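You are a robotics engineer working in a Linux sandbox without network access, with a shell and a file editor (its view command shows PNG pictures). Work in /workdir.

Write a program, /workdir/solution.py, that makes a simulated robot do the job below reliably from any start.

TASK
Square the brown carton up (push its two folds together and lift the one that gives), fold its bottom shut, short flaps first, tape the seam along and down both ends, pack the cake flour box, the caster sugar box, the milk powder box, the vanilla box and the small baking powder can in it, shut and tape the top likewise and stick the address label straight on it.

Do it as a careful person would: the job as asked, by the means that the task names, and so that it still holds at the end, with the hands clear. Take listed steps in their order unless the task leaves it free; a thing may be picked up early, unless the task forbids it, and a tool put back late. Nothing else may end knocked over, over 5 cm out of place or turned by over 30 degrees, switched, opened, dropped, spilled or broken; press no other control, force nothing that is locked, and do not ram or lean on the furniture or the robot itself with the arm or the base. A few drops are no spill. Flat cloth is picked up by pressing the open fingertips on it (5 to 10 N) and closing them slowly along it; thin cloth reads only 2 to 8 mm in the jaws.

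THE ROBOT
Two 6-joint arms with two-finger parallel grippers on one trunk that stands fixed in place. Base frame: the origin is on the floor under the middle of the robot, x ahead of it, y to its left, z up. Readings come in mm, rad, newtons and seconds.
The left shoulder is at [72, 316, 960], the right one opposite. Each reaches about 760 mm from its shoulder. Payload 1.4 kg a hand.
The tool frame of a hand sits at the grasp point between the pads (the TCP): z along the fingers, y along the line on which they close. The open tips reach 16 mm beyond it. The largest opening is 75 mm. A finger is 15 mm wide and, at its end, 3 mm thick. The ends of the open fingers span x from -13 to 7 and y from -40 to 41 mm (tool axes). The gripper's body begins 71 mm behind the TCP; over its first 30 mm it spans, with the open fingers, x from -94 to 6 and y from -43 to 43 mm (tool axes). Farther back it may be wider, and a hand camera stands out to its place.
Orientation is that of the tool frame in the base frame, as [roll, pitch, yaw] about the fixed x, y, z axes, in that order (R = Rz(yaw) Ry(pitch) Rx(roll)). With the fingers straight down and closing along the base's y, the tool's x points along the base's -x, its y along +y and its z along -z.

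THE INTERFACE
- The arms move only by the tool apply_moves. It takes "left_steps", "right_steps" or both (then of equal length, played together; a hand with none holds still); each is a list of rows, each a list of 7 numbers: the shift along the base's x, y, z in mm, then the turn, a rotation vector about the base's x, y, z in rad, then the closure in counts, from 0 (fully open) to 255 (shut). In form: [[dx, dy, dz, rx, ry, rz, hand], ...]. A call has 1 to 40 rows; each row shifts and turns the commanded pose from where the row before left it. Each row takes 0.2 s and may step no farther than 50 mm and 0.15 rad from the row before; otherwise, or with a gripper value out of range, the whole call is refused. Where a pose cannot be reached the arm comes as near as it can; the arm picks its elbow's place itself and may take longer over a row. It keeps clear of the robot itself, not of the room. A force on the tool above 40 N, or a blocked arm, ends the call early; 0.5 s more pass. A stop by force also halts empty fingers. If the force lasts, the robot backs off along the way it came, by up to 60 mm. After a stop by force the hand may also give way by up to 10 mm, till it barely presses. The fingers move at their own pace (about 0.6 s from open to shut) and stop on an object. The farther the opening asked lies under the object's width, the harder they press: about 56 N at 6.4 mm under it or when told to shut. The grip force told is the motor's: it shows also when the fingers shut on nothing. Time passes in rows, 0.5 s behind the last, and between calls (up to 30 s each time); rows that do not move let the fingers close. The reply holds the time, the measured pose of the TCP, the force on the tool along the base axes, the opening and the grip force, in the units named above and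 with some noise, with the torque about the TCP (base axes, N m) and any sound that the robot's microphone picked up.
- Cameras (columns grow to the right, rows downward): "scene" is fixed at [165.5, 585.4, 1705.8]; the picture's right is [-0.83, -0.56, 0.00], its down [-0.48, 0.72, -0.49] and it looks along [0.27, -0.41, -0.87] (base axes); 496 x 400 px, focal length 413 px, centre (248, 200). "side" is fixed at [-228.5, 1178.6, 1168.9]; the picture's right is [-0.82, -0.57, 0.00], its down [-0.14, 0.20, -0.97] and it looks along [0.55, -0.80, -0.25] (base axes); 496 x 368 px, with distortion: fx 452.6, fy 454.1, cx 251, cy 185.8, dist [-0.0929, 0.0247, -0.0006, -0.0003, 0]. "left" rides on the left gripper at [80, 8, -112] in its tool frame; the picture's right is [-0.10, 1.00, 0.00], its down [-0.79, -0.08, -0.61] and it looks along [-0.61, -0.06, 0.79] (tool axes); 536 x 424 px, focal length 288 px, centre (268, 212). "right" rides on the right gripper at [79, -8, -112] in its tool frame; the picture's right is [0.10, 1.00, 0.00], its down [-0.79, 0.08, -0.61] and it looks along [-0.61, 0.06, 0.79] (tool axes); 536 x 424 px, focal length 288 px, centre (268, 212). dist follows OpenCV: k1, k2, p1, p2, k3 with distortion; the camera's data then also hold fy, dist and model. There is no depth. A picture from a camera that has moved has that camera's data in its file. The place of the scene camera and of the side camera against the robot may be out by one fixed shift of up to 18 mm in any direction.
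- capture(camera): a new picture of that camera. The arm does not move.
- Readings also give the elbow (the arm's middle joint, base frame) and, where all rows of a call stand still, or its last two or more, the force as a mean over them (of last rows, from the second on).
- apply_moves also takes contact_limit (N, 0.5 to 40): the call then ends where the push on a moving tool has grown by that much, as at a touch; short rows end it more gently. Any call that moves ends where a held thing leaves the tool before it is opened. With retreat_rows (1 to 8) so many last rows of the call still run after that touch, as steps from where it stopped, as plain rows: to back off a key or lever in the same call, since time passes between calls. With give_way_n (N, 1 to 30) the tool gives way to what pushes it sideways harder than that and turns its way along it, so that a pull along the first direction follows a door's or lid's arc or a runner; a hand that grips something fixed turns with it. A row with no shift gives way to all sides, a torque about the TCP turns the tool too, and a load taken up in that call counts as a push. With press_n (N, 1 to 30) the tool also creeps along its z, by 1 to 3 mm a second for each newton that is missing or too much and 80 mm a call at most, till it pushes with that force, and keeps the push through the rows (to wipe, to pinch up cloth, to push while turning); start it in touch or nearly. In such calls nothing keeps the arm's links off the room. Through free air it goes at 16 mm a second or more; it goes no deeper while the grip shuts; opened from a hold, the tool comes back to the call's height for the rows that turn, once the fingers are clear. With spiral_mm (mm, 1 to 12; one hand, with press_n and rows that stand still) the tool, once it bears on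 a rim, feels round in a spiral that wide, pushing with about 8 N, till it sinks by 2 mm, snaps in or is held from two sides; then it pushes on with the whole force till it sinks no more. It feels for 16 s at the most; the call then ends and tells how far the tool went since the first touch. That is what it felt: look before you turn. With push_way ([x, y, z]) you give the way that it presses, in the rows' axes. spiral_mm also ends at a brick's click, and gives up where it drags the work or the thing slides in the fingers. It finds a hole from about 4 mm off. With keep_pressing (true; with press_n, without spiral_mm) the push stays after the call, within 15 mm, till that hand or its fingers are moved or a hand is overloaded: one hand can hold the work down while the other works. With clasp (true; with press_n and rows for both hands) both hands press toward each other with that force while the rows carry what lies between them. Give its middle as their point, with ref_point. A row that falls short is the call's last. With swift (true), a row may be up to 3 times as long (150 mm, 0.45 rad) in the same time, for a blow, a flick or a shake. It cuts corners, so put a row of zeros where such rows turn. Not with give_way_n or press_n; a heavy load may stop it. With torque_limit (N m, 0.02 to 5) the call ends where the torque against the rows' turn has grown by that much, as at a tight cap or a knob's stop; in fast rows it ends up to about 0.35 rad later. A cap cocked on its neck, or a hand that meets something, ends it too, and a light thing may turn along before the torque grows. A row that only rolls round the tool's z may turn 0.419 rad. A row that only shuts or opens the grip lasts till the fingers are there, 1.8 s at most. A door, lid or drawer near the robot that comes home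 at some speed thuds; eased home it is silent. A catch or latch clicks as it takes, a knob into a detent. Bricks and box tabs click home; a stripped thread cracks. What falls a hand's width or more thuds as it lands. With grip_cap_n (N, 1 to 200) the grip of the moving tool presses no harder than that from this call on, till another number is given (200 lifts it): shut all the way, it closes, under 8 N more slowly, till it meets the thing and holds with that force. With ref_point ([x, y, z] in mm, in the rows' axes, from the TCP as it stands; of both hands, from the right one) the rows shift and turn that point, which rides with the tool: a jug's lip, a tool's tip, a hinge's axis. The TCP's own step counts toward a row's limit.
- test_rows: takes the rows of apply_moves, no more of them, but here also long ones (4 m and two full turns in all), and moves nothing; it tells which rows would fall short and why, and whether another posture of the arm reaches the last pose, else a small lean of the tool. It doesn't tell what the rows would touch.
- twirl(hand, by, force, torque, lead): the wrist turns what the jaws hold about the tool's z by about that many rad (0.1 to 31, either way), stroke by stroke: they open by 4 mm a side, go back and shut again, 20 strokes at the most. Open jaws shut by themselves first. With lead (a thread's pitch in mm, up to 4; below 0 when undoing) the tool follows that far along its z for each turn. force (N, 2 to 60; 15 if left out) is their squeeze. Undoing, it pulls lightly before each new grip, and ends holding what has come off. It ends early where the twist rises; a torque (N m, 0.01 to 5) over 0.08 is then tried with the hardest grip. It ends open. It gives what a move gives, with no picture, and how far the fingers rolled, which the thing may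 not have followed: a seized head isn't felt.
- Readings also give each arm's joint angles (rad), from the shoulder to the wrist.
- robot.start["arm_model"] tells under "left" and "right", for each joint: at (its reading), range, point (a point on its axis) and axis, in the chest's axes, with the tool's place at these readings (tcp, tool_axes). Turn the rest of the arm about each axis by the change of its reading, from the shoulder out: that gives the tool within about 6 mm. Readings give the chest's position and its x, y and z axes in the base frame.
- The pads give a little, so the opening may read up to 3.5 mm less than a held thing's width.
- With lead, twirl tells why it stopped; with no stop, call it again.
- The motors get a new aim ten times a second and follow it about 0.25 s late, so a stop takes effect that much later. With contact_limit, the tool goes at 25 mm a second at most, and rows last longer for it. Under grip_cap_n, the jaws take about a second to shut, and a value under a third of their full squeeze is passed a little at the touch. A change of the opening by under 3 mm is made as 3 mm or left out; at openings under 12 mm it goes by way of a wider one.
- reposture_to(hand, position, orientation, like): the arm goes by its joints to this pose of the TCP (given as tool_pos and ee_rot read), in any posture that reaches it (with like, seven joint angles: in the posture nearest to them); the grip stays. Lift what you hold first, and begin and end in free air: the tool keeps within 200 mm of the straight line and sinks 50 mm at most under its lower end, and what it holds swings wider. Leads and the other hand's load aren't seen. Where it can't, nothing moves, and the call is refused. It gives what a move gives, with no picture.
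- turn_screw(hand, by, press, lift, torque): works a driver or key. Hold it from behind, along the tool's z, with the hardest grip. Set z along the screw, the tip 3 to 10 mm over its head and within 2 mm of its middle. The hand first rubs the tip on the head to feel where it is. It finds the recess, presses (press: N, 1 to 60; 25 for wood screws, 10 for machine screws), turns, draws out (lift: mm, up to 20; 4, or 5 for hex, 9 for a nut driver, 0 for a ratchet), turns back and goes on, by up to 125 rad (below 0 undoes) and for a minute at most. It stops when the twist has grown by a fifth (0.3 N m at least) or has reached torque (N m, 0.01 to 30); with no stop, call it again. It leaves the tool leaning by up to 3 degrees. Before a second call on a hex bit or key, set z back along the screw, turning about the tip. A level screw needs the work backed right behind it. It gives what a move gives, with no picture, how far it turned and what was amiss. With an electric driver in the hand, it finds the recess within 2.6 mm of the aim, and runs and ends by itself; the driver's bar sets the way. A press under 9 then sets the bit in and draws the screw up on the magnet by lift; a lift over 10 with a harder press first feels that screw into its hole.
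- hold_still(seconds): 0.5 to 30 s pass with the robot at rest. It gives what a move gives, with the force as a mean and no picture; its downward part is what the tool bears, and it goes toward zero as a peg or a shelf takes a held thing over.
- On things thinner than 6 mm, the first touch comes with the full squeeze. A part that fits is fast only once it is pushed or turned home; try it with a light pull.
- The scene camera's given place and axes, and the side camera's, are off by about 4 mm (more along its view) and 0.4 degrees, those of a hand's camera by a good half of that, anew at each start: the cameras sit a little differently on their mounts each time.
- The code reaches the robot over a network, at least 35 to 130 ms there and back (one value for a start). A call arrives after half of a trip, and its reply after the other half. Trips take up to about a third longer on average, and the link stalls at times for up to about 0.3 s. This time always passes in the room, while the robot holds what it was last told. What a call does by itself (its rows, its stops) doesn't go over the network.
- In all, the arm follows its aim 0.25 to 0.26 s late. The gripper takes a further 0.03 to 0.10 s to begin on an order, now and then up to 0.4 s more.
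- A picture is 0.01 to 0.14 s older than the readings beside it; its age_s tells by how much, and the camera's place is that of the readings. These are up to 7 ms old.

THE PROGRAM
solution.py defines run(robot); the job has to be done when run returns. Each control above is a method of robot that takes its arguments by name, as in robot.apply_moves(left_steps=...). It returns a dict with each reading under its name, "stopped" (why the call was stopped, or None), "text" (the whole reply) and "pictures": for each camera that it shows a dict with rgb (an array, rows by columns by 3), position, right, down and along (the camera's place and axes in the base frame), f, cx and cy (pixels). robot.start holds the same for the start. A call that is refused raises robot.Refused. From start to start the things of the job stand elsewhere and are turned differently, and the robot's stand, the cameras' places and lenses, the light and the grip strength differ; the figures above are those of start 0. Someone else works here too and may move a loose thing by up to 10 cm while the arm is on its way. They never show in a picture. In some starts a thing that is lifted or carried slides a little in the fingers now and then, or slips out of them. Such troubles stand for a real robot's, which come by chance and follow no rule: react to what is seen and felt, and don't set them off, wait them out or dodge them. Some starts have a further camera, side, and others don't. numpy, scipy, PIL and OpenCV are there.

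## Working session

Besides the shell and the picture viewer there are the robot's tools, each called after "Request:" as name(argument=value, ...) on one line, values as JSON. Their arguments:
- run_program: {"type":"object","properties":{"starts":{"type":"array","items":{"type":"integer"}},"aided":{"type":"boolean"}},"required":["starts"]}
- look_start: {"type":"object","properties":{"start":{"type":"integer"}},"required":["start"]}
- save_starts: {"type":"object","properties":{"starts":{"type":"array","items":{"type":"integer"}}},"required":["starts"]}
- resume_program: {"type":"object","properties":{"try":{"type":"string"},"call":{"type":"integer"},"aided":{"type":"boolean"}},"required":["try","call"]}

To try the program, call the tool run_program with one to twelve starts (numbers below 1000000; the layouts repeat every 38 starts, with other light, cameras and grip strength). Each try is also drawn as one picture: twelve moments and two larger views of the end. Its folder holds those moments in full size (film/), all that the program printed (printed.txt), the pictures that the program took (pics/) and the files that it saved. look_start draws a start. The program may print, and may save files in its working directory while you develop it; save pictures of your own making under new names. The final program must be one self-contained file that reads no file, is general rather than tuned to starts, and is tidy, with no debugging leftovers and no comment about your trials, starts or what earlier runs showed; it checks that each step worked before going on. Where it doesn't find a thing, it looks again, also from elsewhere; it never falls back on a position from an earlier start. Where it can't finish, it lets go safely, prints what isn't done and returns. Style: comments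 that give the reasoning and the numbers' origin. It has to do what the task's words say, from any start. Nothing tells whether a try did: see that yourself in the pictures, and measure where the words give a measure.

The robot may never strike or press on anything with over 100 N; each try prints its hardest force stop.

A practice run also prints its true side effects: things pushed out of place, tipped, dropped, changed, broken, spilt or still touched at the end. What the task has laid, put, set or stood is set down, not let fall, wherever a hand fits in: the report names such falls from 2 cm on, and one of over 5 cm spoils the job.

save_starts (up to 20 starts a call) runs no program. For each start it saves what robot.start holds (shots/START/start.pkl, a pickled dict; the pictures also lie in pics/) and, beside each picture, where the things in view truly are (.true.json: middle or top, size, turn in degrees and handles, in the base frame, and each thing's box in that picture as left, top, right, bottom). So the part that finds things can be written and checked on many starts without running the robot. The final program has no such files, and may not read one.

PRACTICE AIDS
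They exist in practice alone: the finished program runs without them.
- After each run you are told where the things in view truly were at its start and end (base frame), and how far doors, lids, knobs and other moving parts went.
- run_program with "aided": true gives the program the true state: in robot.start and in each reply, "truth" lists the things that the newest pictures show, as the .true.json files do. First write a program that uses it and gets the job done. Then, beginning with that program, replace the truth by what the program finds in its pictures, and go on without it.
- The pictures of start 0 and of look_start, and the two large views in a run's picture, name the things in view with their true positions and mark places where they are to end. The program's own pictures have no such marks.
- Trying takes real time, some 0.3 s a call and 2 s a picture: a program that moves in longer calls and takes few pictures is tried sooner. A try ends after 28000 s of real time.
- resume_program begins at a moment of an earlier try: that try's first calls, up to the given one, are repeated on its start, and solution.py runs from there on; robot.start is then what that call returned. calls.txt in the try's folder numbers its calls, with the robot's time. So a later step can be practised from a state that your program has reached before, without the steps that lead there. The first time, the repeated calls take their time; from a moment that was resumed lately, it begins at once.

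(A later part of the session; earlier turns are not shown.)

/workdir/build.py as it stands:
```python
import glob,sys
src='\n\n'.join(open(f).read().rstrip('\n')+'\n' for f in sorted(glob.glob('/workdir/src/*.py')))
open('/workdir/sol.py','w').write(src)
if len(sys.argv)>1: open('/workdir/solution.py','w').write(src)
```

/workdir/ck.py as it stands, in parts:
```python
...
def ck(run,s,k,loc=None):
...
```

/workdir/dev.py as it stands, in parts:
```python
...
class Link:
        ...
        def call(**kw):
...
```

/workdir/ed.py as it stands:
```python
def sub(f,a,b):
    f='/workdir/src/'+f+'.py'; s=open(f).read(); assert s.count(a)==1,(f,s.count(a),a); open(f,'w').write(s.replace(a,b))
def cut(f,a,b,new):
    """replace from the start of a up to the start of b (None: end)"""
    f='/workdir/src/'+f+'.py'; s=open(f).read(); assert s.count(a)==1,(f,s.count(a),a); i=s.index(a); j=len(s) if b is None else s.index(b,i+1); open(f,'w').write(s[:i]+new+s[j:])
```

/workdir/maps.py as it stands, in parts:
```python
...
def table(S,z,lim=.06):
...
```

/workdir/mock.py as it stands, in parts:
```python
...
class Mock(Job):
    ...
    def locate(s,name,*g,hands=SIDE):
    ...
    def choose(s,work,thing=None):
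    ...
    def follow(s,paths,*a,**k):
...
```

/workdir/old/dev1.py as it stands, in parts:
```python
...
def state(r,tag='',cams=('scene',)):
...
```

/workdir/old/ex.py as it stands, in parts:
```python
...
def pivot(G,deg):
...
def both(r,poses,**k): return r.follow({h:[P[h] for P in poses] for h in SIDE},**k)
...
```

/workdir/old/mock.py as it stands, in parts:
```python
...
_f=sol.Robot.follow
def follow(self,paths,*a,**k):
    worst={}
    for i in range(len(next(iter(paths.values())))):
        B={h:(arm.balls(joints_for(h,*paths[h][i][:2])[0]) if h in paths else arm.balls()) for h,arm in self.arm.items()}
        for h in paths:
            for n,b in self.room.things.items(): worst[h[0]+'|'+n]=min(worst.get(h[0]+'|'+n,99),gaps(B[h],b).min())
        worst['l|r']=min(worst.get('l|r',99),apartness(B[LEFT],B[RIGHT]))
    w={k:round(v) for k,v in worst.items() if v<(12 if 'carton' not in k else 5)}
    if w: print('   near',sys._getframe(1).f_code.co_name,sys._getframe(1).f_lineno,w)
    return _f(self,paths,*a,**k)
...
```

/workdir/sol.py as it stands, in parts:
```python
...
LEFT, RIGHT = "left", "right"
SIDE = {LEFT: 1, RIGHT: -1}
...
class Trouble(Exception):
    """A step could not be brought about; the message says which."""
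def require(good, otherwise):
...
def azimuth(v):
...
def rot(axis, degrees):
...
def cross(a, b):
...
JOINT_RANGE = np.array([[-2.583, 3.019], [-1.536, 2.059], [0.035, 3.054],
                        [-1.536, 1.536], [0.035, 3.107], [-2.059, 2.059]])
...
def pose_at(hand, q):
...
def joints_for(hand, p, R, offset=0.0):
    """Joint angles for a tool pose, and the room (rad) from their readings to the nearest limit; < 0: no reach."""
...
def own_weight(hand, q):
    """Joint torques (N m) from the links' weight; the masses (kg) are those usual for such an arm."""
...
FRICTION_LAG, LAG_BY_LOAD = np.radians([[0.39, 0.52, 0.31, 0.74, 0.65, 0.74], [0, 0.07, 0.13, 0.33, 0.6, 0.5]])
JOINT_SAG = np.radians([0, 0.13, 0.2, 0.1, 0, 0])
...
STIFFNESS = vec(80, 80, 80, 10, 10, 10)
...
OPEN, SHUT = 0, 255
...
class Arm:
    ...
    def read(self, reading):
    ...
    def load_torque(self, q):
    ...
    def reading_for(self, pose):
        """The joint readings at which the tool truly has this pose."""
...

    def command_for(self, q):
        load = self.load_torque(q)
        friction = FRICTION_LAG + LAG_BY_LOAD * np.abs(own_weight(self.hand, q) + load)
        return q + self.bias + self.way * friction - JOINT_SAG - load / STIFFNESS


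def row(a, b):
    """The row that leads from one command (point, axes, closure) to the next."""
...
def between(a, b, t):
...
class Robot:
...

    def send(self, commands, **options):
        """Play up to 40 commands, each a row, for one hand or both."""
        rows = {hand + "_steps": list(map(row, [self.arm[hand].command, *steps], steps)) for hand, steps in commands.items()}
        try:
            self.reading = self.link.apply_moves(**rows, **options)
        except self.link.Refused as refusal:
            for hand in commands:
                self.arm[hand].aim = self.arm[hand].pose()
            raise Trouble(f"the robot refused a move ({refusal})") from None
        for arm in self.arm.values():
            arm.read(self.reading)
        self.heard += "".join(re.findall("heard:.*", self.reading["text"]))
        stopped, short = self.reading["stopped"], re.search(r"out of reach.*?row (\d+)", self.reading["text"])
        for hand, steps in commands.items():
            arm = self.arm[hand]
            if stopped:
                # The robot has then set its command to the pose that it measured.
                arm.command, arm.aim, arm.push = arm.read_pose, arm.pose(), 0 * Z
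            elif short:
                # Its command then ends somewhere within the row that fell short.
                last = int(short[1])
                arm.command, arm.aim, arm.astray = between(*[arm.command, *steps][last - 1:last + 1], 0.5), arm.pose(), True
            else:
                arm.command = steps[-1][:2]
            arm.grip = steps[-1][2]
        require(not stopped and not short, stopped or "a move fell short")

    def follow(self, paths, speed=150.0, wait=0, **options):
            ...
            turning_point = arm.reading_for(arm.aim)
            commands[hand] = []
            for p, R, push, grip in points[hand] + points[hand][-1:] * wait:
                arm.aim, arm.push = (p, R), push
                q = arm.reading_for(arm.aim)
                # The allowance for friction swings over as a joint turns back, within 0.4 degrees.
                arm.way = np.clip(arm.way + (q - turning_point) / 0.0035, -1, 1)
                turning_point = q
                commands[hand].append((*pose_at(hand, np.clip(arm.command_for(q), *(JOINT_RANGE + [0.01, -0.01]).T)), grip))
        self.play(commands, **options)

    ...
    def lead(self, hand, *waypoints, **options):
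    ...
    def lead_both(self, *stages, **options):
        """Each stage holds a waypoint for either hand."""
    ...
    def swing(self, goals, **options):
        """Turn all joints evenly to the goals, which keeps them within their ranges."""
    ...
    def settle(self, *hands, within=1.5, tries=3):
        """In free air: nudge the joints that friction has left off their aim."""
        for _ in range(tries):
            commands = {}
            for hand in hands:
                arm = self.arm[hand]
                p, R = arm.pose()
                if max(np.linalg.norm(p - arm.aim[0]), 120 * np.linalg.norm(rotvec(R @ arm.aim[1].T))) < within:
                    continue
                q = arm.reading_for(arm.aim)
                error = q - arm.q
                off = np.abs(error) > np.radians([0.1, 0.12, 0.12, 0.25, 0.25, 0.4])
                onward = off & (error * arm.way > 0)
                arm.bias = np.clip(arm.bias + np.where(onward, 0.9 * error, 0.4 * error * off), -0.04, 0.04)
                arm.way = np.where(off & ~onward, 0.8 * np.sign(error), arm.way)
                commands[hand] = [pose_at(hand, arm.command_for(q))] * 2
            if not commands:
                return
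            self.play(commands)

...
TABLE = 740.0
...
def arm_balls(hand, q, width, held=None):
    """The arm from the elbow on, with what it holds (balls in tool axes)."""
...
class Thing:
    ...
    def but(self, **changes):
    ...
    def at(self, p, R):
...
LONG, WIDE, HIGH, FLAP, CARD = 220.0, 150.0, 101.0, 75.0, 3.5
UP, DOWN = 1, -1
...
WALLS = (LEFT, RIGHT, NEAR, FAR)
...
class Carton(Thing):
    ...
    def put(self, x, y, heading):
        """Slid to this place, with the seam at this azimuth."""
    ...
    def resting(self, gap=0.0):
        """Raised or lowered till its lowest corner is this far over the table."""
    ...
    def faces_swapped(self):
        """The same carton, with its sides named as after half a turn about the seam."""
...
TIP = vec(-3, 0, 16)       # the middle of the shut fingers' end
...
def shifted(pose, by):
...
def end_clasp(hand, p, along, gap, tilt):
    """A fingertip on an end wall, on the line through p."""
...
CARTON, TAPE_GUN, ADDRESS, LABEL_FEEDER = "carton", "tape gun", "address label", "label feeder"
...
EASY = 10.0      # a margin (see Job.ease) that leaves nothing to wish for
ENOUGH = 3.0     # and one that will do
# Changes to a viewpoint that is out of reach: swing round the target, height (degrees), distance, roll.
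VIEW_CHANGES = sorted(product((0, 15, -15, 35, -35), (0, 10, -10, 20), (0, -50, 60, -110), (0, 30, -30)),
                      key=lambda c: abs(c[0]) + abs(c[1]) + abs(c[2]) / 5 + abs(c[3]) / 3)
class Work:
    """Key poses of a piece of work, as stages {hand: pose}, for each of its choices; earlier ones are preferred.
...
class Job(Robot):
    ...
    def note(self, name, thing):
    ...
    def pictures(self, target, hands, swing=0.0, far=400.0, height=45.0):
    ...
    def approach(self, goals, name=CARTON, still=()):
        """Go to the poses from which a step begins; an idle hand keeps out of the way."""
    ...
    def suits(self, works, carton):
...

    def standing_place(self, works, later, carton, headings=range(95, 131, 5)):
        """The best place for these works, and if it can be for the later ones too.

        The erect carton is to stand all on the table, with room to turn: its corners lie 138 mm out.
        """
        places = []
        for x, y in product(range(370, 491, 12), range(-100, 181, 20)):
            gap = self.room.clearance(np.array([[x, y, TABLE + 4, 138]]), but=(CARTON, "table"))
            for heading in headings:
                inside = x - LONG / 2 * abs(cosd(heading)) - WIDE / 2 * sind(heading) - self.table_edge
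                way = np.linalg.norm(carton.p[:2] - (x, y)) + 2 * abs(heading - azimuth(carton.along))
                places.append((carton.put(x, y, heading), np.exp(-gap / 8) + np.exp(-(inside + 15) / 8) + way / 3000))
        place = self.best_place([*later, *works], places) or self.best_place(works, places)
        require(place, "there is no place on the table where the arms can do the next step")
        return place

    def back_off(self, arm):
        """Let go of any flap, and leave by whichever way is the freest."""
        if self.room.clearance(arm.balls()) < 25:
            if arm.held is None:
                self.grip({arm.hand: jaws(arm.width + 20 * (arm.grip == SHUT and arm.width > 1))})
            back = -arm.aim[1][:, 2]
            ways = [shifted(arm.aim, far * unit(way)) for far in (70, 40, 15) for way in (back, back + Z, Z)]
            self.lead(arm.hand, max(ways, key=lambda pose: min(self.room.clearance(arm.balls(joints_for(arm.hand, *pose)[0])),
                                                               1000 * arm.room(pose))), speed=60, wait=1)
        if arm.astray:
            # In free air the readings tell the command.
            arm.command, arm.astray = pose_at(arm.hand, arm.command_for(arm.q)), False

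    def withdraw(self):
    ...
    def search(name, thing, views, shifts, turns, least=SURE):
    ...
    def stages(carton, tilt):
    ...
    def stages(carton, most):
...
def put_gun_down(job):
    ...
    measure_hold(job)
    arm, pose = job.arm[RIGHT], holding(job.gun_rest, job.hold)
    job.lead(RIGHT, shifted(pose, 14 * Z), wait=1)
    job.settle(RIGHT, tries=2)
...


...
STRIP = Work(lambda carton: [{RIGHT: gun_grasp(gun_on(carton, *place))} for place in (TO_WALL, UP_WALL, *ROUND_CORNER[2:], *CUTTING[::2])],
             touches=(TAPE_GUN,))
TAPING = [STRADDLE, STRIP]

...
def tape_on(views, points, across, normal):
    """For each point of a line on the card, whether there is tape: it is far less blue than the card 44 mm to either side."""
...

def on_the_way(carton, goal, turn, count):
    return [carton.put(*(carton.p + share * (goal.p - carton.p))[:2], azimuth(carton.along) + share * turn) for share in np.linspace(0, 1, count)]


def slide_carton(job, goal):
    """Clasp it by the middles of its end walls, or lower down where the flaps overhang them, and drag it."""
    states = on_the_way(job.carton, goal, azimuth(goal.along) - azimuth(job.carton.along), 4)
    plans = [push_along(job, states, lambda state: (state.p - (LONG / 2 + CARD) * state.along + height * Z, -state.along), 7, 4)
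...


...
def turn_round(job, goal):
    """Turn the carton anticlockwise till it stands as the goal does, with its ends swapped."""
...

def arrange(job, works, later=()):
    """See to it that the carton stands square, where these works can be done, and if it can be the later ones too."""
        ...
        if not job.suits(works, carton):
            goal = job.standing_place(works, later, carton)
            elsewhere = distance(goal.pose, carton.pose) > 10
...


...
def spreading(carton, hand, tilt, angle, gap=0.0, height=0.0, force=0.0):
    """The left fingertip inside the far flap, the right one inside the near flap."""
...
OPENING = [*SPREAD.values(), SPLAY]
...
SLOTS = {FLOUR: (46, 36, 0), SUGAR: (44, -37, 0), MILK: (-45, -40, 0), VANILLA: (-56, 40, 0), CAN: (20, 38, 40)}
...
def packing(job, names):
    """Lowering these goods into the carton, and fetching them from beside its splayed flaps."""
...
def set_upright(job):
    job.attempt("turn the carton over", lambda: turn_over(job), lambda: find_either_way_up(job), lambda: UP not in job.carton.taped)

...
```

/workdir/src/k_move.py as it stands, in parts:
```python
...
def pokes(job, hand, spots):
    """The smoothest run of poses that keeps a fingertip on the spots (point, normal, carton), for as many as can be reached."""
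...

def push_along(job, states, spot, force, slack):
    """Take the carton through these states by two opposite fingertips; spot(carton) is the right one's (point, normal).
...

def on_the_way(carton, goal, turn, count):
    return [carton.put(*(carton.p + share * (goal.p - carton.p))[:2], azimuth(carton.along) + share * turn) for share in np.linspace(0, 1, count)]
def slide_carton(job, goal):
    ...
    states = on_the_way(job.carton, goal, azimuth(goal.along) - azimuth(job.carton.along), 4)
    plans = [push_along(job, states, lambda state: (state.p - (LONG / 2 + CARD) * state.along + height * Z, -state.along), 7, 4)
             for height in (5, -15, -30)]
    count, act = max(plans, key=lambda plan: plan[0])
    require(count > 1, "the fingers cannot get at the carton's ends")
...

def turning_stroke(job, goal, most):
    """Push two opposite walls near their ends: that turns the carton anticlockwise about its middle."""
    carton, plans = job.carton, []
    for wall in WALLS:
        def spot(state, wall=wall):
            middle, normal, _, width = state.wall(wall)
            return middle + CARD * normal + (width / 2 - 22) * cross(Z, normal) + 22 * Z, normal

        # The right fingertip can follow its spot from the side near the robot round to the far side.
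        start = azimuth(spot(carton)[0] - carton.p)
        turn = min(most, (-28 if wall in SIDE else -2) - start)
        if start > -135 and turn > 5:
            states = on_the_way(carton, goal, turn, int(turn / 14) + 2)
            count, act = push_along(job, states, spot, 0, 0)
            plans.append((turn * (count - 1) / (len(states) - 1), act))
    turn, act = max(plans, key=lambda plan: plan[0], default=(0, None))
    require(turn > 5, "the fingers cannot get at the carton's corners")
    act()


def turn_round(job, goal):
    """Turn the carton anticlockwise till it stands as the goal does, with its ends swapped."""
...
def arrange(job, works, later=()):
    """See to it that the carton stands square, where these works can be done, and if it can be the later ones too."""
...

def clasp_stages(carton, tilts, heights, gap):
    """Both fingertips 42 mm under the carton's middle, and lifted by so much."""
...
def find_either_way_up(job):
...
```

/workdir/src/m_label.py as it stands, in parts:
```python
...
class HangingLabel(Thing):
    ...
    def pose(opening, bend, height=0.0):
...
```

```bash
cd /workdir
cat > e1.py <<'E'
from ed import *
cut('b_robot','    def send(self, commands, **options):','    def follow(self','''    def call(self, control, **arguments):
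        try:
            self.reading = control(**arguments)
        except self.link.Refused as refusal:
            for arm in self.arm.values():
                arm.aim = arm.pose()
            raise Trouble(f"the robot refused a move ({refusal})") from None
        for arm in self.arm.values():
            arm.read(self.reading)
        self.heard += "".join(re.findall("heard:.*", self.reading["text"]))

    def send(self, commands, **options):
        """Play up to 40 commands, each a row, for one hand or both."""
        rows = {hand + "_steps": list(map(row, [self.arm[hand].command, *steps], steps)) for hand, steps in commands.items()}
        self.call(self.link.apply_moves, **rows, **options)
        stopped, short = self.reading["stopped"], re.search(r"out of reach.*?row (\\d+)", self.reading["text"])
        for hand, steps in commands.items():
            arm = self.arm[hand]
            if short:
                # The command then ends somewhere within the row that fell short.
                last = int(short[1])
                arm.command, arm.aim, arm.astray = between(*[arm.command, *steps][last - 1:last + 1], 0.5), arm.pose(), True
            else:
                arm.command = steps[-1][:2]
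            arm.grip = steps[-1][2]
        for arm in self.arm.values() if stopped else ():
            # The robot has then set both commands to the poses that it measured.
            arm.command, arm.aim, arm.push, arm.astray = arm.read_pose, arm.pose(), 0 * Z, True
        require(not stopped and not short, stopped or "a move fell short")

    def restate(self, arm):
        """Rows only add to the command; to know it again, give it outright, for the place where the hand is."""
        p, R = arm.command_for(arm.reading_for(arm.aim))
        self.call(self.link.reposture_to, hand=arm.hand, position=p.tolist(),
                  orientation=Rotation.from_matrix(R).as_euler("xyz").tolist(), like=list(self.reading[arm.hand + "_joint angles"]))
        arm.command, arm.astray = (p, R), False

''')
sub('b_robot','''    def command_for(self, q):
        load = self.load_torque(q)
        friction = FRICTION_LAG + LAG_BY_LOAD * np.abs(own_weight(self.hand, q) + load)
        return q + self.bias + self.way * friction - JOINT_SAG - load / STIFFNESS
''','''    def command_for(self, q):
        """The pose to command for these joint readings."""
        load = self.load_torque(q)
        friction = FRICTION_LAG + LAG_BY_LOAD * np.abs(own_weight(self.hand, q) + load)
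        q = q + self.bias + self.way * friction - JOINT_SAG - load / STIFFNESS
        return pose_at(self.hand, np.clip(q, *(JOINT_RANGE + [0.01, -0.01]).T))
''')
sub('b_robot','commands[hand].append((*pose_at(hand, np.clip(arm.command_for(q), *(JOINT_RANGE + [0.01, -0.01]).T)), grip))','commands[hand].append((*arm.command_for(q), grip))')
sub('b_robot','commands[hand] = [pose_at(hand, arm.command_for(q))] * 2','commands[hand] = [arm.command_for(q)] * 2')
sub('g_job','''            # In free air the readings tell the command.
            arm.command, arm.astray = pose_at(arm.hand, arm.command_for(arm.q)), False
''','''            self.restate(arm)
''')
sub('j_tape','''             touches=(TAPE_GUN,))
TAPING''','''             touches=(TAPE_GUN,), slack=-5)    # to bear the gun, the wrist is commanded 0.05 rad beyond its place
TAPING''')
sub('j_tape','''job.lead(RIGHT, shifted(pose, 14 * Z), wait=1)''','''job.lead(RIGHT, shifted(pose, 16 * Z), speed=80, wait=1)''')

cut('k_move','def push_along','def on_the_way','''def clasping(job, states, spot):
    """Take the carton through these states between two opposite fingertips; spot(carton) is the right one's (point, normal).

    Returns for how many states the arms' reach lasts, and the function that does it. A squeeze of 7 N
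    holds against the table's friction on the full carton, which is some 3 N.
    """
    spots = {RIGHT: [(*spot(state), state) for state in states]}
    spots[LEFT] = [(state.p + (p - state.p) * [-1, -1, 1], -normal, state) for p, normal, state in spots[RIGHT]]
    ways = {hand: pokes(job, hand, spots[hand]) for hand in SIDE}
    count = min(map(len, ways.values()))

    def stage(k, gap, squeeze=0.0):
        return {hand: (*shifted(ways[hand][k], gap * spots[hand][k][1]), -squeeze * spots[hand][k][1]) for hand in SIDE}

    def act():
        for arm in job.arm.values():
            arm.grip, arm.touch = SHUT, TIP
        job.approach({hand: pose[:2] for hand, pose in stage(0, 20).items()})
        job.lead_both(stage(0, -4), speed=40, wait=1)
        job.lead_both(*(stage(k, -4, 7) for k in range(count)), speed=60, wait=2)
        job.lead_both(stage(count - 1, 0), stage(count - 1, 22), speed=50)
        job.locate(CARTON, states[count - 1])

    return count, act


''')
cut('k_move','    plans = [push_along(job, states, lambda','    count, act = max(plans','''    plans = [clasping(job, states, lambda state: (state.p - (LONG / 2 + CARD) * state.along + height * Z, -state.along))
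             for height in (5, -15, -30)]
''')
cut('k_move','def turning_stroke','def turn_round','''def turning_stroke(job, goal, most):
    """Clasp two opposite walls and turn the carton anticlockwise; 10 mm off their middles the squeeze itself helps."""
    carton, plans = job.carton, []
    for wall in WALLS:
        def spot(state, wall=wall):
            middle, normal, _, _ = state.wall(wall)
            return middle + CARD * normal + 10 * cross(Z, normal) + 20 * Z, normal

        # The right fingertip can follow its wall from the side near the robot round to the far side.
        start = azimuth(carton.wall(wall)[1])
        turn = min(most, -35 - start)
        if start > -168 and turn > 5:
            states = on_the_way(carton, goal, turn, int(turn / 14) + 2)
            count, act = clasping(job, states, spot)
            plans.append((turn * (count - 1) / (len(states) - 1), act))
    turn, act = max(plans, key=lambda plan: plan[0], default=(0, None))
    require(turn > 5, "the fingers cannot get at the carton's walls")
    act()


''')
s=open('src/k_move.py').read(); s=s[:s.index('def clasp_stages')]+'''def pivot_of(carton):
    """Where the carton is to hang: 41 mm from its middle toward the open end, which is 30 mm beyond its centre of gravity.

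    Bottom up, it has to begin tipping while it still rests on the table, else it breaks loose late and swings wildly.
    For that the pivot lies 20 mm aside: the carton's 1.2 N then outdo the fingertips' friction of about 15 N mm.
    """
    return carton.p - 41 * carton.taped[0] * (carton.R[:, 2] + 0.49 * carton.stands * carton.away)


def pivot_stages(carton, tilts, places):
    """The fingertips on the end walls, at each (away from the pivot, height over the table, gap)."""
    under = pivot_of(carton) * [1, 1, 0] + TABLE * Z
    return [{hand: end_clasp(hand, under + away * carton.away + height * Z, carton.along, gap, tilt) for hand, tilt in zip(SIDE, tilts)}
            for away, height, gap in places]


# Its corners lie up to 137 mm from the pivot. It hangs 30 degrees short of upright, and is rolled the rest on the table.
HANGING = 152
ROLLING_OFF = ((-55, HANGING), (-52, 142), (-20, 124), (0, 97))
CLASP_TILTS = ((20, 34), (20, 45), (34, 34), (10, 45))
CLASP = Work(lambda carton, tilts: pivot_stages(carton.but(taped=(UP,)), tilts, ((0, 80, 24), (15, HANGING, 0))), CLASP_TILTS)
UNCLASP = Work(lambda carton, tilts: pivot_stages(carton, tilts, ((*ROLLING_OFF[0], 0), (*ROLLING_OFF[-1], 24))), CLASP_TILTS)


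def rolled(carton, angle):
    """With its taped end turned so far away from the robot, from straight up."""
    R = rot(carton.along, angle) @ np.column_stack([carton.along, -carton.away, Z])
    carton = (carton if UP in carton.taped else carton.faces_swapped()).at(carton.p, R).resting()
    return carton.faces_swapped() if angle == 180 else carton


def find_rolled(job):
    """Upright and bottom up, the carton has the same outline; the tape on top tells them apart."""
    carton = job.locate(CARTON, job.carton, *(rolled(job.carton, angle) for angle in (90, -90)))
    if carton.stands:
        seam = rolled(carton, 0).top + np.outer(range(-90, 91, 15), carton.along)
        bottom_up = tape_on(job.pictures(carton.p + 20 * Z, SIDE), seam, carton.away, Z).mean() > 0.6
        if bottom_up != (UP in carton.taped):
            job.locate(CARTON, rolled(carton, 0 if bottom_up else 180))


def turn_over(job):
    """Lifted by two fingertips, the carton tips over between them by itself, whether it stands bottom up or lies on a side."""
    arrange(job, [CLASP])
    carton = job.carton
    goal = job.standing_place([UNCLASP], [*OPENING, *packing(job, SLOTS)], rolled(carton, 180), range(100, 131, 5))
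    (tilts,) = job.choose(Work(lambda state, tilts: CLASP.stages(state, tilts) + UNCLASP.stages(goal, tilts), CLASP_TILTS))
    # From its side it hangs straight, so it is set down with no more roll than the way it came asks for.
    way = 1 if carton.stands else 0.4 * np.sign(carton.R[:, 2] @ carton.away)
    low = pivot_of(carton)[2] - TABLE

    def stage(state, away, height, gap=-3.0, squeeze=5.0):
        poses, = pivot_stages(state, tilts, [(way * away, height, gap)])
        return {hand: (*pose, squeeze * (0.12 * Z - SIDE[hand] * state.along)) for hand, pose in poses.items()}

    for arm in job.arm.values():
        arm.grip, arm.touch = SHUT, TIP
    job.approach({hand: pose[:2] for hand, pose in stage(carton, 0, low, 24).items()})
    job.lead_both(stage(carton, 0, low, -5, 0), speed=40, wait=1)
    job.lead_both(stage(carton, 0, low), speed=40, wait=2)
    job.lead_both(stage(carton, 15, low + 12), stage(carton, 15, 115), speed=30)
    # Slowly while its corners pass under the pivot, for little damps the swing.
    job.lead_both(stage(carton, 15, HANGING), speed=10, wait=4)
    job.note(CARTON, goal)
    job.lead_both(stage(goal, *ROLLING_OFF[0]), speed=40, wait=3)
    job.lead_both(*(stage(goal, *place) for place in ROLLING_OFF[1:]), speed=25, wait=2)
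    job.lead_both(*(stage(goal, *ROLLING_OFF[-1], gap, 0) for gap in (0, 25)), speed=50)
    find_rolled(job)
    require(UP not in job.carton.taped, "the carton did not tip over")
'''
open('src/k_move.py','w').write(s)
sub('z_run','lambda: find_either_way_up(job)','lambda: find_rolled(job)')
E
python3 e1.py; grep -n "overturned\|push_along\|command_for" src/*.py dev.py mock.py; cat mall.sh; cat src/m_label.py
```

```text
src/b_robot.py:72:    def command_for(self, q):
src/b_robot.py:142:        p, R = arm.command_for(arm.reading_for(arm.aim))
src/b_robot.py:178:                commands[hand].append((*arm.command_for(q), grip))
src/b_robot.py:241:                commands[hand] = [arm.command_for(q)] * 2
cd /workdir; export OPENBLAS_NUM_THREADS=1; python3 build.py; rm -f v/m0.txt v/m1.txt
python3 mock.py "list(${1:-range(38)})[::2]" > v/m0.txt 2>&1 &
python3 mock.py "list(${1:-range(38)})[1::2]" > v/m1.txt 2>&1; wait; cat v/m0.txt v/m1.txt | sort -n
# ----------------------------------------------------------------------------------------------
# The label. As the leaflet shows it: lengthwise on one long flap, centred, from the edge to the seam.
# ----------------------------------------------------------------------------------------------
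LABEL_BITE = 20.0    # the label overhangs the feeder's peel bar by some 28 mm
LABEL_BALLS = np.array(list(product((-13, 37, 87), (-30, 30), (-8,), (16.0,))))


def label_axes(skew):
    """The tool's axes in those of the pinched end; the hand is skewed to stay clear of the robot."""
    return rot(Z, skew) @ frame(X, y=Z)


def label_jaws(pitch):
    """The opening at which the upper fingertip passes 6 mm over the label while the lower one is 4 mm under it."""
    return (LABEL_BITE * sind(pitch) + 10) / cosd(pitch)


def label_pinch(label, skew, pitch, width, bend=0.0, back=0.0, height=0.0):
    """The lower finger's face under the free end, which is bent up about the first third; or so far back from there and over it."""
    end = label.p + label.R @ (LABEL_LENGTH / 3 * vec(-0.5 - cosd(bend), 0, sind(bend)) + vec(-back, 0, height))
    R = label.R @ rot(Y, pitch)
    return with_point(end + R @ vec(LABEL_BITE, 0, width / 2), R @ label_axes(skew))


def before_label(label, pitch, skew, height):
    return label_pinch(label, skew, pitch, label_jaws(pitch), 0, LABEL_BITE * cosd(pitch) + 7, height)


class HangingLabel(Thing):
    """The label in the jaws, with p at the fingertips: from its pinched third on, the other two droop."""

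    spread = (5, 5, 2, 2, 2, 4, 8, 8)

    def __init__(self, p, R):
        self.p, self.R, self.droops = p, R, vec(15, 3)

    def changed(self, by):
        by = np.pad(by, (0, 8 - len(by)))
        return super().changed(by).but(droops=self.droops + by[6:])

    def boxes(self):
        thirds, start = [], -LABEL_BITE * X
        for droop in np.cumsum([0, *self.droops]):
            R = rot(Y, droop)
            thirds.append(Box(start + LABEL_LENGTH / 6 * R[:, 0], R, (LABEL_LENGTH / 3, LABEL_WIDTH, 0.4)))
            start = start + LABEL_LENGTH / 3 * R[:, 0]
        return self.placed(thirds)

    solids = boxes

    def edges(self):
        """Its outline: the creases between the thirds do not show."""
        ends, faces = box_edges(self.boxes())
        kept = [12 * third + edge for third in range(3) for edge in range(4)] + [4, 6, 29, 31]
        return ends[kept], faces[kept]


def label_place(carton):
    """On the long flap to the right, its free end toward the robot."""
    along = carton.along * np.sign(carton.along[0])
    return LABEL.at(carton.top + 36 * cross(along, Z), np.column_stack([along, cross(Z, along), Z]))


def laying(carton, hold, back, height):
    """The hand with the label's far end dipped by 25 degrees, the pinched end so far back from its place and over it."""
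    place = label_place(carton)
    return holding(place.at(place.p + place.R @ vec(LABEL_BITE - LABEL_LENGTH / 2 - back, 0, height), place.R @ rot(Y, 25)), hold)


def label_press(carton, tilt, along, height):
    place = label_place(carton)
    return touching(place.p + place.R @ vec(along, 0, height), Z, pointing(tilt, azimuth(place.p - vec(60, -300, 0))))


# The far end touches first; then the hand comes down on an arc about it, opens a little and draws back.
LAYING_ARC = (-18, 85), (-16, 52), (-7, 35), (-2, 20), (0, 6)
DRAWING_BACK = (12, 9), (40, 10), (60, 50)
PINCHING = Work(lambda label, *choice: [{RIGHT: before_label(label, *choice, height)} for height in (-4, 40, 90)],
                (35, 45, 53, 60, 65), (15, 24, 5), touches=(ADDRESS, LABEL_FEEDER), width=40, enough=2 * ENOUGH)
PRESSING = Work(lambda carton, tilt: [{RIGHT: label_press(carton, tilt, along, height)} for along, height in ((-45, 0), (45, 0), (0, 40))],
                (20, 32, 44), touches=(ADDRESS,))


def take_label(job, pitch, skew):
    """The hand cannot lie level here. So the lower finger first lifts the free end, which the jaws then bend down."""
    label, arm, width = job.things[ADDRESS], job.arm[RIGHT], label_jaws(pitch)

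    def pose(opening, bend, height=0.0):
        return *label_pinch(label, skew, pitch, opening, bend, 0, height), 0 * Z, jaws(opening)

    arm.grip, arm.touch = jaws(width), TIP
    job.approach({RIGHT: before_label(label, pitch, skew, 40)}, ADDRESS)
    view = job.look(RIGHT)
    view.doubt = ON_HAND
    label = fitted(label, (4, 4, 4, 0, 0, 2), [view], [], CLOSE_REACHES)[0]
    job.lead(RIGHT, before_label(label, pitch, skew, -4), speed=60, wait=1)
    job.settle(RIGHT, tries=2)
    job.lead(RIGHT, pose(width, 0, -4), speed=30, wait=1)
    job.lead(RIGHT, *(pose(share * width, (1 - share) * pitch) for share in np.linspace(0.9, 0, 10)), speed=15, wait=3)
    require(arm.width < 2, "the fingers caught the feeder")
    del job.room.things[ADDRESS]
    arm.held = carried(LABEL_BALLS, TIP, label_axes(skew).T)
    job.lead(RIGHT, pose(0, pitch, 40), pose(0, pitch, 85), speed=40, wait=1)


def measure_label(job, hold):
    """The other hand's camera tells whether the label came along, and how it has shifted and turned between the pads."""
    arm, views = job.arm[RIGHT], []
    guess, arm.held = HangingLabel(arm.point(hold[0]), arm.pose()[1] @ hold[1]), LABEL_BALLS[:0]
    for swing in (0, -40, 30):
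        views += job.pictures(guess.p + 45 * guess.R[:, 0] - 10 * Z, [LEFT], swing, 330)
        label, sure = found(guess, views, [], grid(16, 16, 4), range(-12, 13, 4))
        if sure >= SURE:
            p, R = hold_of(label, guess.pose)
            return hold[0] + hold[1] @ (p * [1, 1, 0]), hold[1] @ rot(Z, azimuth(R[:, 0]))
    raise Trouble("the label is not in the fingers")


def lay_label(job):
    arm, (pitch, skew) = job.arm[RIGHT], job.choose(PINCHING, job.things[ADDRESS])
    hold = TIP, label_axes(skew).T
    works = [Work(lambda carton: [{RIGHT: laying(carton, hold, *place)} for place in LAYING_ARC[::4] + DRAWING_BACK[1:]]), PRESSING]
    if not job.suits(works, job.carton):
        turn_round(job, job.standing_place(works, [], job.carton, range(25, 81, 5)))
    take_label(job, pitch, skew)
    try:
        job.travel({RIGHT: laying(job.carton, hold, *LAYING_ARC[0])})
        job.settle(RIGHT, tries=2)
        hold = measure_label(job, hold)
        job.lead(RIGHT, *(laying(job.carton, hold, *place) for place in LAYING_ARC), speed=30, wait=1)
    finally:
        arm.held = None
    job.grip({RIGHT: jaws(10)}, wait=4)
    job.lead(RIGHT, *(laying(job.carton, hold, *place) for place in DRAWING_BACK), speed=30)


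def press_label(job):
    carton, arm, (tilt,) = job.carton, job.arm[RIGHT], job.choose(PRESSING)
    arm.grip, arm.touch = SHUT, TIP
    job.approach({RIGHT: label_press(carton, tilt, 0, 40)})
    for along in (38, 0, -38):
        job.lead(RIGHT, *((*label_press(carton, tilt, along, height), -force * Z) for height, force in ((15, 0), (-2, 0), (-2, 7))), speed=40, wait=3)
        job.lead(RIGHT, (*label_press(carton, tilt, along, 0), 0 * Z), label_press(carton, tilt, along, 15), speed=60)
    job.lead(RIGHT, label_press(carton, tilt, -38, 40))
    label = job.locate(ADDRESS, label_place(carton))
    return abs(azimuth(label.R.T @ label_place(carton).R[:, 0]))


def stick_label(job):
    on_feeder = job.things[ADDRESS]
    job.attempt("lay the label on", lambda: lay_label(job), lambda: job.locate(ADDRESS, on_feeder, hands=[RIGHT]))
    require(job.attempt("press the label down", lambda: press_label(job)) < 6, "the label is askew")
```

```bash
cd /workdir; cat > e2.py <<'E'
from ed import *
sub('k_move','''def on_the_way(carton, goal, turn, count):
    return [carton.put(*(carton.p + share * (goal.p - carton.p))[:2], azimuth(carton.along) + share * turn) for share in np.linspace(0, 1, count)]
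''','''def on_the_way(carton, goal, turn):
    shares = np.linspace(0, 1, int(abs(turn) / 16) + 3)
    return [carton.put(*(carton.p + share * (goal.p - carton.p))[:2], azimuth(carton.along) + share * turn) for share in shares]
''')
sub('k_move','azimuth(goal.along) - azimuth(job.carton.along), 4)','azimuth(goal.along) - azimuth(job.carton.along))')
sub('k_move','on_the_way(carton, goal, turn, int(turn / 14) + 2)','on_the_way(carton, goal, turn)')
sub('k_move','def arrange(job, works, later=()):','def arrange(job, works, later=(), headings=HEADINGS):')
sub('k_move','goal = job.standing_place(works, later, carton)','goal = job.standing_place(works, later, carton, headings)')
sub('k_move','''job.carton, *(rolled(job.carton, angle) for angle in (90, -90)))''','''job.carton, *(rolled(job.carton, angle) for angle in (180, 90, -90)))''')
sub('g_job','headings=range(95, 131, 5)):','headings=HEADINGS):')
sub('g_job','''ENOUGH = 3.0     # and one that will do
''','''ENOUGH = 3.0     # and one that will do
HEADINGS = range(95, 131, 5)    # of the seam: the right hand's gun needs its right end turned from the robot
''')
sub('m_label','''    if not job.suits(works, job.carton):
        turn_round(job, job.standing_place(works, [], job.carton, range(25, 81, 5)))
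''','''    arrange(job, works, headings=range(35, 81, 5))
''')
E
python3 e2.py; python3 build.py; python3 lint.py; time bash mall.sh "[5,25,30,35]"
```

```text
unused []
unused members set()
unused in refined {'views', 'others'}
2963 lines; over 130: 42
5 e288 from 450,55,83 461,142,83 418,80,120 430,60,110 418,80,125 442,80,80 | low | near spread_long_flaps:l|r=-37 splay_short_flaps:l|r=-31 SLIDE@lay_label=0 | 67s
25 e230 from 431,24,65 459,84,72 442,0,110 406,20,110 370,20,115 382,20,80 | low | near spread_long_flaps:l|r=-35 splay_short_flaps:l|r=-34 SLIDE@lay_label=0 | 80s
30 e280 from 443,-105,70 474,-22,70 454,-20,115 418,0,120 406,20,130 442,0,80 | low | near spread_long_flaps:l|r=-35 splay_short_flaps:l|r=-24 SLIDE@lay_label=0 | 82s
35 e213 from 438,-63,91 437,26,91 406,20,115 394,20,115 382,40,125 382,40,80 | low crease=5 | near go:r|board=1 spread_long_flaps:l|r=-35 splay_short_flaps:l|r=-32 SLIDE@lay_label=0 | 67s
real	2m30.195s
user	4m42.094s
sys	0m0.101s
```

```bash
cd /workdir; sed -n 1,95p src/l_pack.py; sed -n '/^382 /,/^390 /p' runs/078_start101/moves.txt | cut -c1-170;  grep -E "spread|splay" runs/078_start81/moves.txt | cut -c1-170; grep -n "def apartness" -A8 src/b_room.py
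```

```text
# ----------------------------------------------------------------------------------------------
# Packing. The hand is 200 mm long with its camera, so the flaps are first bent out of its way.
# ----------------------------------------------------------------------------------------------
def spreading(carton, hand, tilt, angle, gap=0.0, height=0.0, force=0.0):
    """The left fingertip inside the far flap, the right one inside the near flap."""
    wall = FAR if hand == LEFT else NEAR
    (crease, way, _), inward = carton.flap(wall, angle), -carton.wall(wall)[1]
    R = rot(cross(Z, inward), -10) @ from_the_end(hand, carton.along, tilt)
    return *touching(crease + 52 * way + gap * inward + height * Z, inward, R), -force * inward


SPREAD = {hand: Work(lambda carton, tilt, hand=hand: [{hand: spreading(carton, hand, tilt, 0, 15, 45)}, {hand: spreading(carton, hand, tilt, -22)}],
                     (33, 40)) for hand in SIDE}
SPLAY = Work(lambda carton, *tilts: [{hand: shifted(short_flap_splay(carton, hand, angle, tilt, gap), height * Z) for hand, tilt in zip(SIDE, tilts)}
                                     for angle, gap, height in ((0, 20, 45), (-52, 0, 0))], (12, 24), (26, 38, 14))
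OPENING = [*SPREAD.values(), SPLAY]


def spread_long_flaps(job):
    """Leaning in ever so little, they would jam the short flaps."""
    arrange(job, SPREAD.values(), [SPLAY, *packing(job, SLOTS)])
    carton, tilts = job.carton, {hand: job.choose(SPREAD[hand])[0] for hand in SIDE}

    def stage(angle, *more):
        return {hand: spreading(carton, hand, tilts[hand], angle, *more) for hand in SIDE}

    for arm in job.arm.values():
        arm.grip, arm.touch = SHUT, TIP
    job.approach({hand: pose[:2] for hand, pose in stage(None, 15, 45).items()})
    job.lead_both(stage(None, 15), stage(None, 6), stage(-22, 0, 0, 6), speed=60, wait=2)
    job.pause(CREEP / 2)
    job.lead_both(stage(None, 4), stage(None, 8, 45), speed=70)
    job.locate(CARTON, carton.folded(near=-8, far=-8))
    require(max(job.carton.flaps[UP, NEAR], job.carton.flaps[UP, FAR]) < 1, "a long flap still leans in")


def splay_short_flaps(job):
    """To their stop at 45 degrees, from where they come back to 35. That takes some 6 N."""
    arrange(job, [SPLAY], packing(job, SLOTS))
    carton, tilts = job.carton, dict(zip(SIDE, job.choose(SPLAY)))

    def stage(angle, gap=0.0, height=0.0, force=0.0):
        return {hand: (*shifted(short_flap_splay(carton, hand, angle, tilts[hand], gap), height * Z), force * carton.flap(hand, angle)[2])
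                for hand in SIDE}

    job.approach({hand: pose[:2] for hand, pose in stage(None, 20, 45).items()})
    first = min(carton.flaps[UP, hand] for hand in SIDE)
    job.lead_both(stage(None, 16), stage(None), *(stage(first + share * (-52 - first), force=7 * share) for share in np.linspace(0.2, 1, 5)),
                  speed=70, wait=2)
    job.pause(CREEP / 2)
    job.lead_both(stage(-40, force=2), stage(-25), stage(-25, 25, 30), speed=90)
    job.locate(CARTON, carton.folded(left=-34, right=-34))
    require(max(job.carton.flaps[UP, hand] for hand in SIDE) < -14, "a short flap is still in the way")


# Where the goods go, in this order: along the seam, away from the robot, and over the carton's floor.
# The boxes lie lengthwise in two rows with room for a finger between them; the can stands on the flour.
# The long boxes go to the left end, for there the hand's camera must stay back from the flap.
SLOTS = {FLOUR: (46, 36, 0), SUGAR: (44, -37, 0), MILK: (-45, -40, 0), VANILLA: (-56, 40, 0), CAN: (20, 38, 40)}
GOODS_GRIP = 16     # N: twenty times the heaviest box's weight, and gentle on card


def size_of(name):
    return GOODS[name].bulk[0].size


def slot(carton, name, lean=0.0):
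    """A good in its place; leant, its top tips toward the carton's middle and it stands on its inner edge."""
    (along, away, height), size = SLOTS[name], size_of(name)
    middle = carton.p + along * carton.along + away * carton.away + (height + size[2] / 2 + CARD - HIGH / 2) * Z
    edge, tip = np.sign(away) * size[1] / 2 * carton.away + size[2] / 2 * Z, rot(carton.along, -np.sign(away) * lean)
    return GOODS[name].at(middle - edge + tip @ edge, tip @ np.column_stack([carton.along, -carton.away, Z]))


def goods_grasp(good, pitch, offset, depth=17.0):
    """Across the good's width, the tips so deep; pitched, so that the hand's body rises clear of the right flap."""
    return good.p + good.R @ vec(offset, 0, good.bulk[0].size[2] / 2 + 16 - depth), good.R @ rot(Y, pitch) @ frame(-Z, x=X)


def lowering(carton, name, lean, grasp, heights):
    """The hand so high over a good's place. At the top, the wrist's range asks for a pitch of 25 degrees."""
    good, heights = slot(carton, name, lean), np.minimum(heights, 185 - SLOTS[name][2])
    (p, R), more = goods_grasp(good, *grasp), max(25 - grasp[0], 0)
    return [(p + height * good.R[:, 2], rot(good.R[:, 1], more * max(height - 25, 0) / 160) @ R) for height in heights]


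# The grasps, as pitch and offset, with which the hand's camera clears the left flap and its fingers the right one.
GRASPS = {FLOUR: ((0, -11), (5, -22), (10, -30)), SUGAR: ((0, -11), (5, -20), (10, -28)),
          MILK: ((25, 0), (20, 14), (15, 22), (30, -8)), VANILLA: ((25, 11), (30, 4), (20, 22)), CAN: ((10, 0), (0, 0), (15, 0))}


def picking(good, pitch, offset, turn, cant):
    """Poses at a good, and before and over it. A hand that is canted sideways reaches farther; the good then tips into line."""
    good = good.changed(vec(0, 0, 0, 0, 0, turn))
    pose, tip = goods_grasp(good, pitch, offset), rot(good.R[:, 0], cant)
377 spread_long_flaps:10  l[476 102 932] e[-1  5 -3] r[1 0 1] F[-5  2 -2] w0.0
378 spread_long_flaps:10  r[400  18 935] e[-1  2 -1] r[-1  0  0] F[-5 -2 -3] w0.0
383 spread_long_flaps:11  l[511 113 892] e[ 6 -6  7] r[-1 -2  0] F[-10  -4   0] w0.0 r[369  -1 889] e[-3  4  1] r[1 1 0] F[8 6 1] w0.0
385 spread_long_flaps:13  l[485 101 935] e[3 0 0] r[ 0 -1  0] F[ 0  0 -2] w0.0 r[397  19 943] e[2 7 6] r[ 2 -1  0] F[-5 -3 -2] w0.0
386 spread_long_flaps:14  r[ 348  -67 1013] e[ 1  2 -2] r[0 0 1] F[4 2 3] w0.0
387 spread_long_flaps:14  l[ 289   98 1015] e[-1  0  0] r[-1  0 -1] F[ 3 -1  2] w0.0
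391 splay_short_flaps:9  l[401 133 941] e[-1  2 -2] r[0 0 0] F[-4  2 -1] w0.0 r[459 -32 934] e[0 3 0] r[1 0 0] F[-6 -3 -2] w0.0
396 splay_short_flaps:11  l[360 190 868] e[-9  6 -9] r[2 3 0] F[ 4 -5  2] w0.0 r[515 -86 874] e[ 5 -2 -4] r[-1 -1  0] F[-3  3  4] w0.0
398 splay_short_flaps:14  l[398 146 935] e[ 7 -1  2] r[ 0 -1  0] F[-2  2 -1] w0.0 r[488 -44 935] e[ 1  2 -1] r[0 0 0] F[ 0 -1 -2] w0.0
399 splay_short_flaps:15  l[ 289   94 1014] e[-1  0 -1] r[-1  0  1] F[ 2 -1  2] w0.0 r[ 348  -72 1014] e[ 1  3 -1] r[0 0 0] F[3 2 2] w0.0
23:def apartness(a, b):
24-    return (cdist(a[:, :3], b[:, :3]) - a[:, 3:] - b[:, 3]).min()
25-
26-
27-def carried(balls, p, R):
28-    return np.column_stack([p + balls[:, :3] @ R.T, balls[:, 3]])
29-
30-
31-def rod(a, b, radius, count):
```

```bash
cd /workdir; sed -n 1,62p src/b_room.py; grep -n "spread\|!" runs/078_start111/log.txt | head; grep -E "spread" runs/078_start111/moves.txt | cut -c1-170; grep -E "^38[2-6] " runs/078_start101/moves.txt | cut -c1-170; grep -n "! 386" runs/078_start101/log.txt
```

```text
# ----------------------------------------------------------------------------------------------
# Keeping clear: the things are boxes, and an arm is a cloud of points and balls.
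# ----------------------------------------------------------------------------------------------
TABLE = 740.0


class Box:
    def __init__(self, p, R, size):
        self.p, self.R, self.size = np.asarray(p, float), R, np.asarray(size, float)

    def corners(self):
        return self.p + (np.array(list(product((-0.5, 0.5), repeat=3))) * self.size) @ self.R.T


def gaps(balls, boxes):
    """The least distance from balls (x, y, z, radius) to each box; below zero they are inside."""
    axes = np.array([box.R for box in boxes])
    local = balls[:, :3] @ axes - np.einsum("bi,bij->bj", np.array([box.p for box in boxes]), axes)[:, None]
    over = np.abs(local) - np.array([box.size for box in boxes])[:, None] / 2
    return (np.linalg.norm(np.maximum(over, 0), axis=2) + np.minimum(over.max(2), 0) - balls[:, 3]).min(1)


def apartness(a, b):
    return (cdist(a[:, :3], b[:, :3]) - a[:, 3:] - b[:, 3]).min()


def carried(balls, p, R):
    return np.column_stack([p + balls[:, :3] @ R.T, balls[:, 3]])


def rod(a, b, radius, count):
    return np.column_stack([np.linspace(a, b, count), np.full(count, radius)])


# The gripper in tool axes, as stated and as measured in the scene camera's pictures: a finger is a
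# wedge from its 20 x 3 mm end to its 110 x 25 mm root; behind come rail, motor and camera.
FINGER = np.vstack([rod((x0, y0, 16), (x1, y1, -58), 0, 8) for y0, y1 in ((0, 0), (3, 25))
                    for x0, x1 in zip(np.linspace(-13, 7, 5), np.linspace(-107, 7, 5))])
HAND_BODY = np.vstack([rod((x, -33, -75), (x, 33, -75), 12, 5) for x in np.linspace(-88, -6, 5)]
                      + [rod((-44, 0, -110), (-44, 0, -170), 30, 3), rod((-83, 0, -98), (-83, 0, -98), 18, 1),
                         rod((0, 0, -122), (55, 0, -122), 8, 4), rod((82, -8, -123), (82, 8, -123), 21, 2)])


def arm_balls(hand, q, width, held=None):
    """The arm from the elbow on, with what it holds (balls in tool axes)."""
    p, R, points, axes = chain(hand, q)
    finger, normal = FINGER + [0, width / 2, 0, 0], -SIDE[hand] * axes[4]
    on_tool = [finger, finger * [1, -1, 1, 1], HAND_BODY] + ([] if held is None else [held])
    knuckle = points[3] - 40 * normal
    return np.vstack([carried(np.vstack(on_tool), p, R), rod(points[4] - 70 * normal, points[4] - 40 * normal, 32, 2),
                      rod(knuckle - 14 * axes[3], knuckle + 14 * axes[3], 35, 2), rod(points[2], points[3], 30, 8)])


class Room:
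    """The things round the arms, each a list of boxes under its name."""

    def __init__(self):
        # The robot's beam is taken 8 mm larger all round, as the robot keeps its arms that far from it.
        square = np.eye(3)
        self.things = {"table": [Box((700, 0, TABLE - 50), square, (1060, 1800, 100))],
                       "robot": [Box((34, 0, 830), square, (284, 856, 82)), Box((0, 0, 1300), square, (70, 70, 900))]}

31:#350 spread_long_flaps:14 carton (359,20,793) az95 sk93 1,6,-9,-6 m0.58/2v 2s d(6,-3,1) r(-1,1,-1.3) sk1 -0,-2,0,1
55:   ! 637 tape_up_wall:8 right hand out of reach, approached as far as the arm can: row 1 (row 1: joint 4 at its end (1 is at the shoulder); short by 38.0 mm and 0.14 rad)
58:   ! 644 put_gun_down:4 stopped in row 3 (right hand): the force on the tool passed its limit at 40 N (the readings are from after the stop); the commanded pose is now the measured one
337 spread_long_flaps:10  l[405  50 933] e[ 2  3 -1] r[1 0 2] F[-5  2 -2] w0.0
338 spread_long_flaps:10  r[298  -7 929] e[-4 -5 -6] r[-1  1 -2] F[ 0 -1  1] w0.0
343 spread_long_flaps:11  l[443  49 893] e[ 7 -7  8] r[-1 -2  0] F[-10  -1   0] w0.0 r[268  -1 895] e[ 1 10  8] r[ 2 -1  1] F[7 4 2] w0.0
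345 spread_long_flaps:13  l[411  47 935] e[ 1 -2  0] r[0 0 0] F[ 1  0 -2] w0.0 r[298   3 942] e[3 7 6] r[ 2 -2  1] F[-1  0 -3] w0.0
346 spread_long_flaps:14  r[ 273 -105 1014] e[2 4 0] r[ 1 -2  2] F[-1  0 -2] w0.0
347 spread_long_flaps:14  l[ 214   91 1015] e[0 0 0] r[ 0  0 -1] F[ 2 -1  2] w0.0
383 spread_long_flaps:10  l[391  -4 955] e[ 2  3 -1] r[1 0 2] F[-3  3 -2] w0.0
384 spread_long_flaps:10  r[396 -27 977] e[12 -8 20] r[ 3 -2 -3] F[-4 -8  4] w0.0
35:   ! 386 spread_long_flaps:10 left hand out of reach, approached as far as the arm can: row 1 (row 1: the arm would meet the other arm; short by 27.0 mm and 0.07 rad) | right hand out of reach, approached as far as the arm can: ro
```

```bash
cd /workdir; cat > t1.py <<'E'
from ck import *
j=ck('078',81,7)
c=j.carton
for ang,gap,h in ((None,15,45),(None,15,0),(-22,0,0)):
    B={hd:arm_balls(hd,joints_for(hd,*spreading(c,hd,j.choose(SPREAD[hd])[0],ang,gap,h)[:2])[0],0) for hd in SIDE}
    D=cdist(B[LEFT][:,:3],B[RIGHT][:,:3])-B[LEFT][:,3:]-B[RIGHT][:,3]; i,k=np.unravel_index(D.argmin(),D.shape)
    print(ang,round(D.min()),i,k,len(D),B[LEFT][i].round(),B[RIGHT][k].round())
E
OPENBLAS_NUM_THREADS=1 python3 - < t1.py
```

```text
Traceback (most recent call last):
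  File "<stdin>", line 5, in <module>
  File "/workdir/mock.py", line 24, in choose
    e,c=s.best_choice(work,thing or s.carton); s.eases.append((round(e),sys._getframe(1).f_code.co_name.replace('<dictcomp>',sys._getframe(2).f_code.co_name),c)); return c
                                                                                                                             ~~~~~~~~~~~~~^^^
ValueError: call stack is not deep enough
```

```bash
cd /workdir; sed -i 's/j.choose(SPREAD\[hd\])\[0\]/33/' t1.py; OPENBLAS_NUM_THREADS=1 python3 - < t1.py
```

```text
None 60 165 165 207 [ 469.   86. 1050.   12.] [ 409.   28. 1052.   12.]
None 60 165 165 207 [ 469.   86. 1005.   12.] [ 409.   28. 1007.   12.]
-22 114 160 195 207 [ 509.   94. 1012.   12.] [ 444.  -36. 1070.   32.]
```

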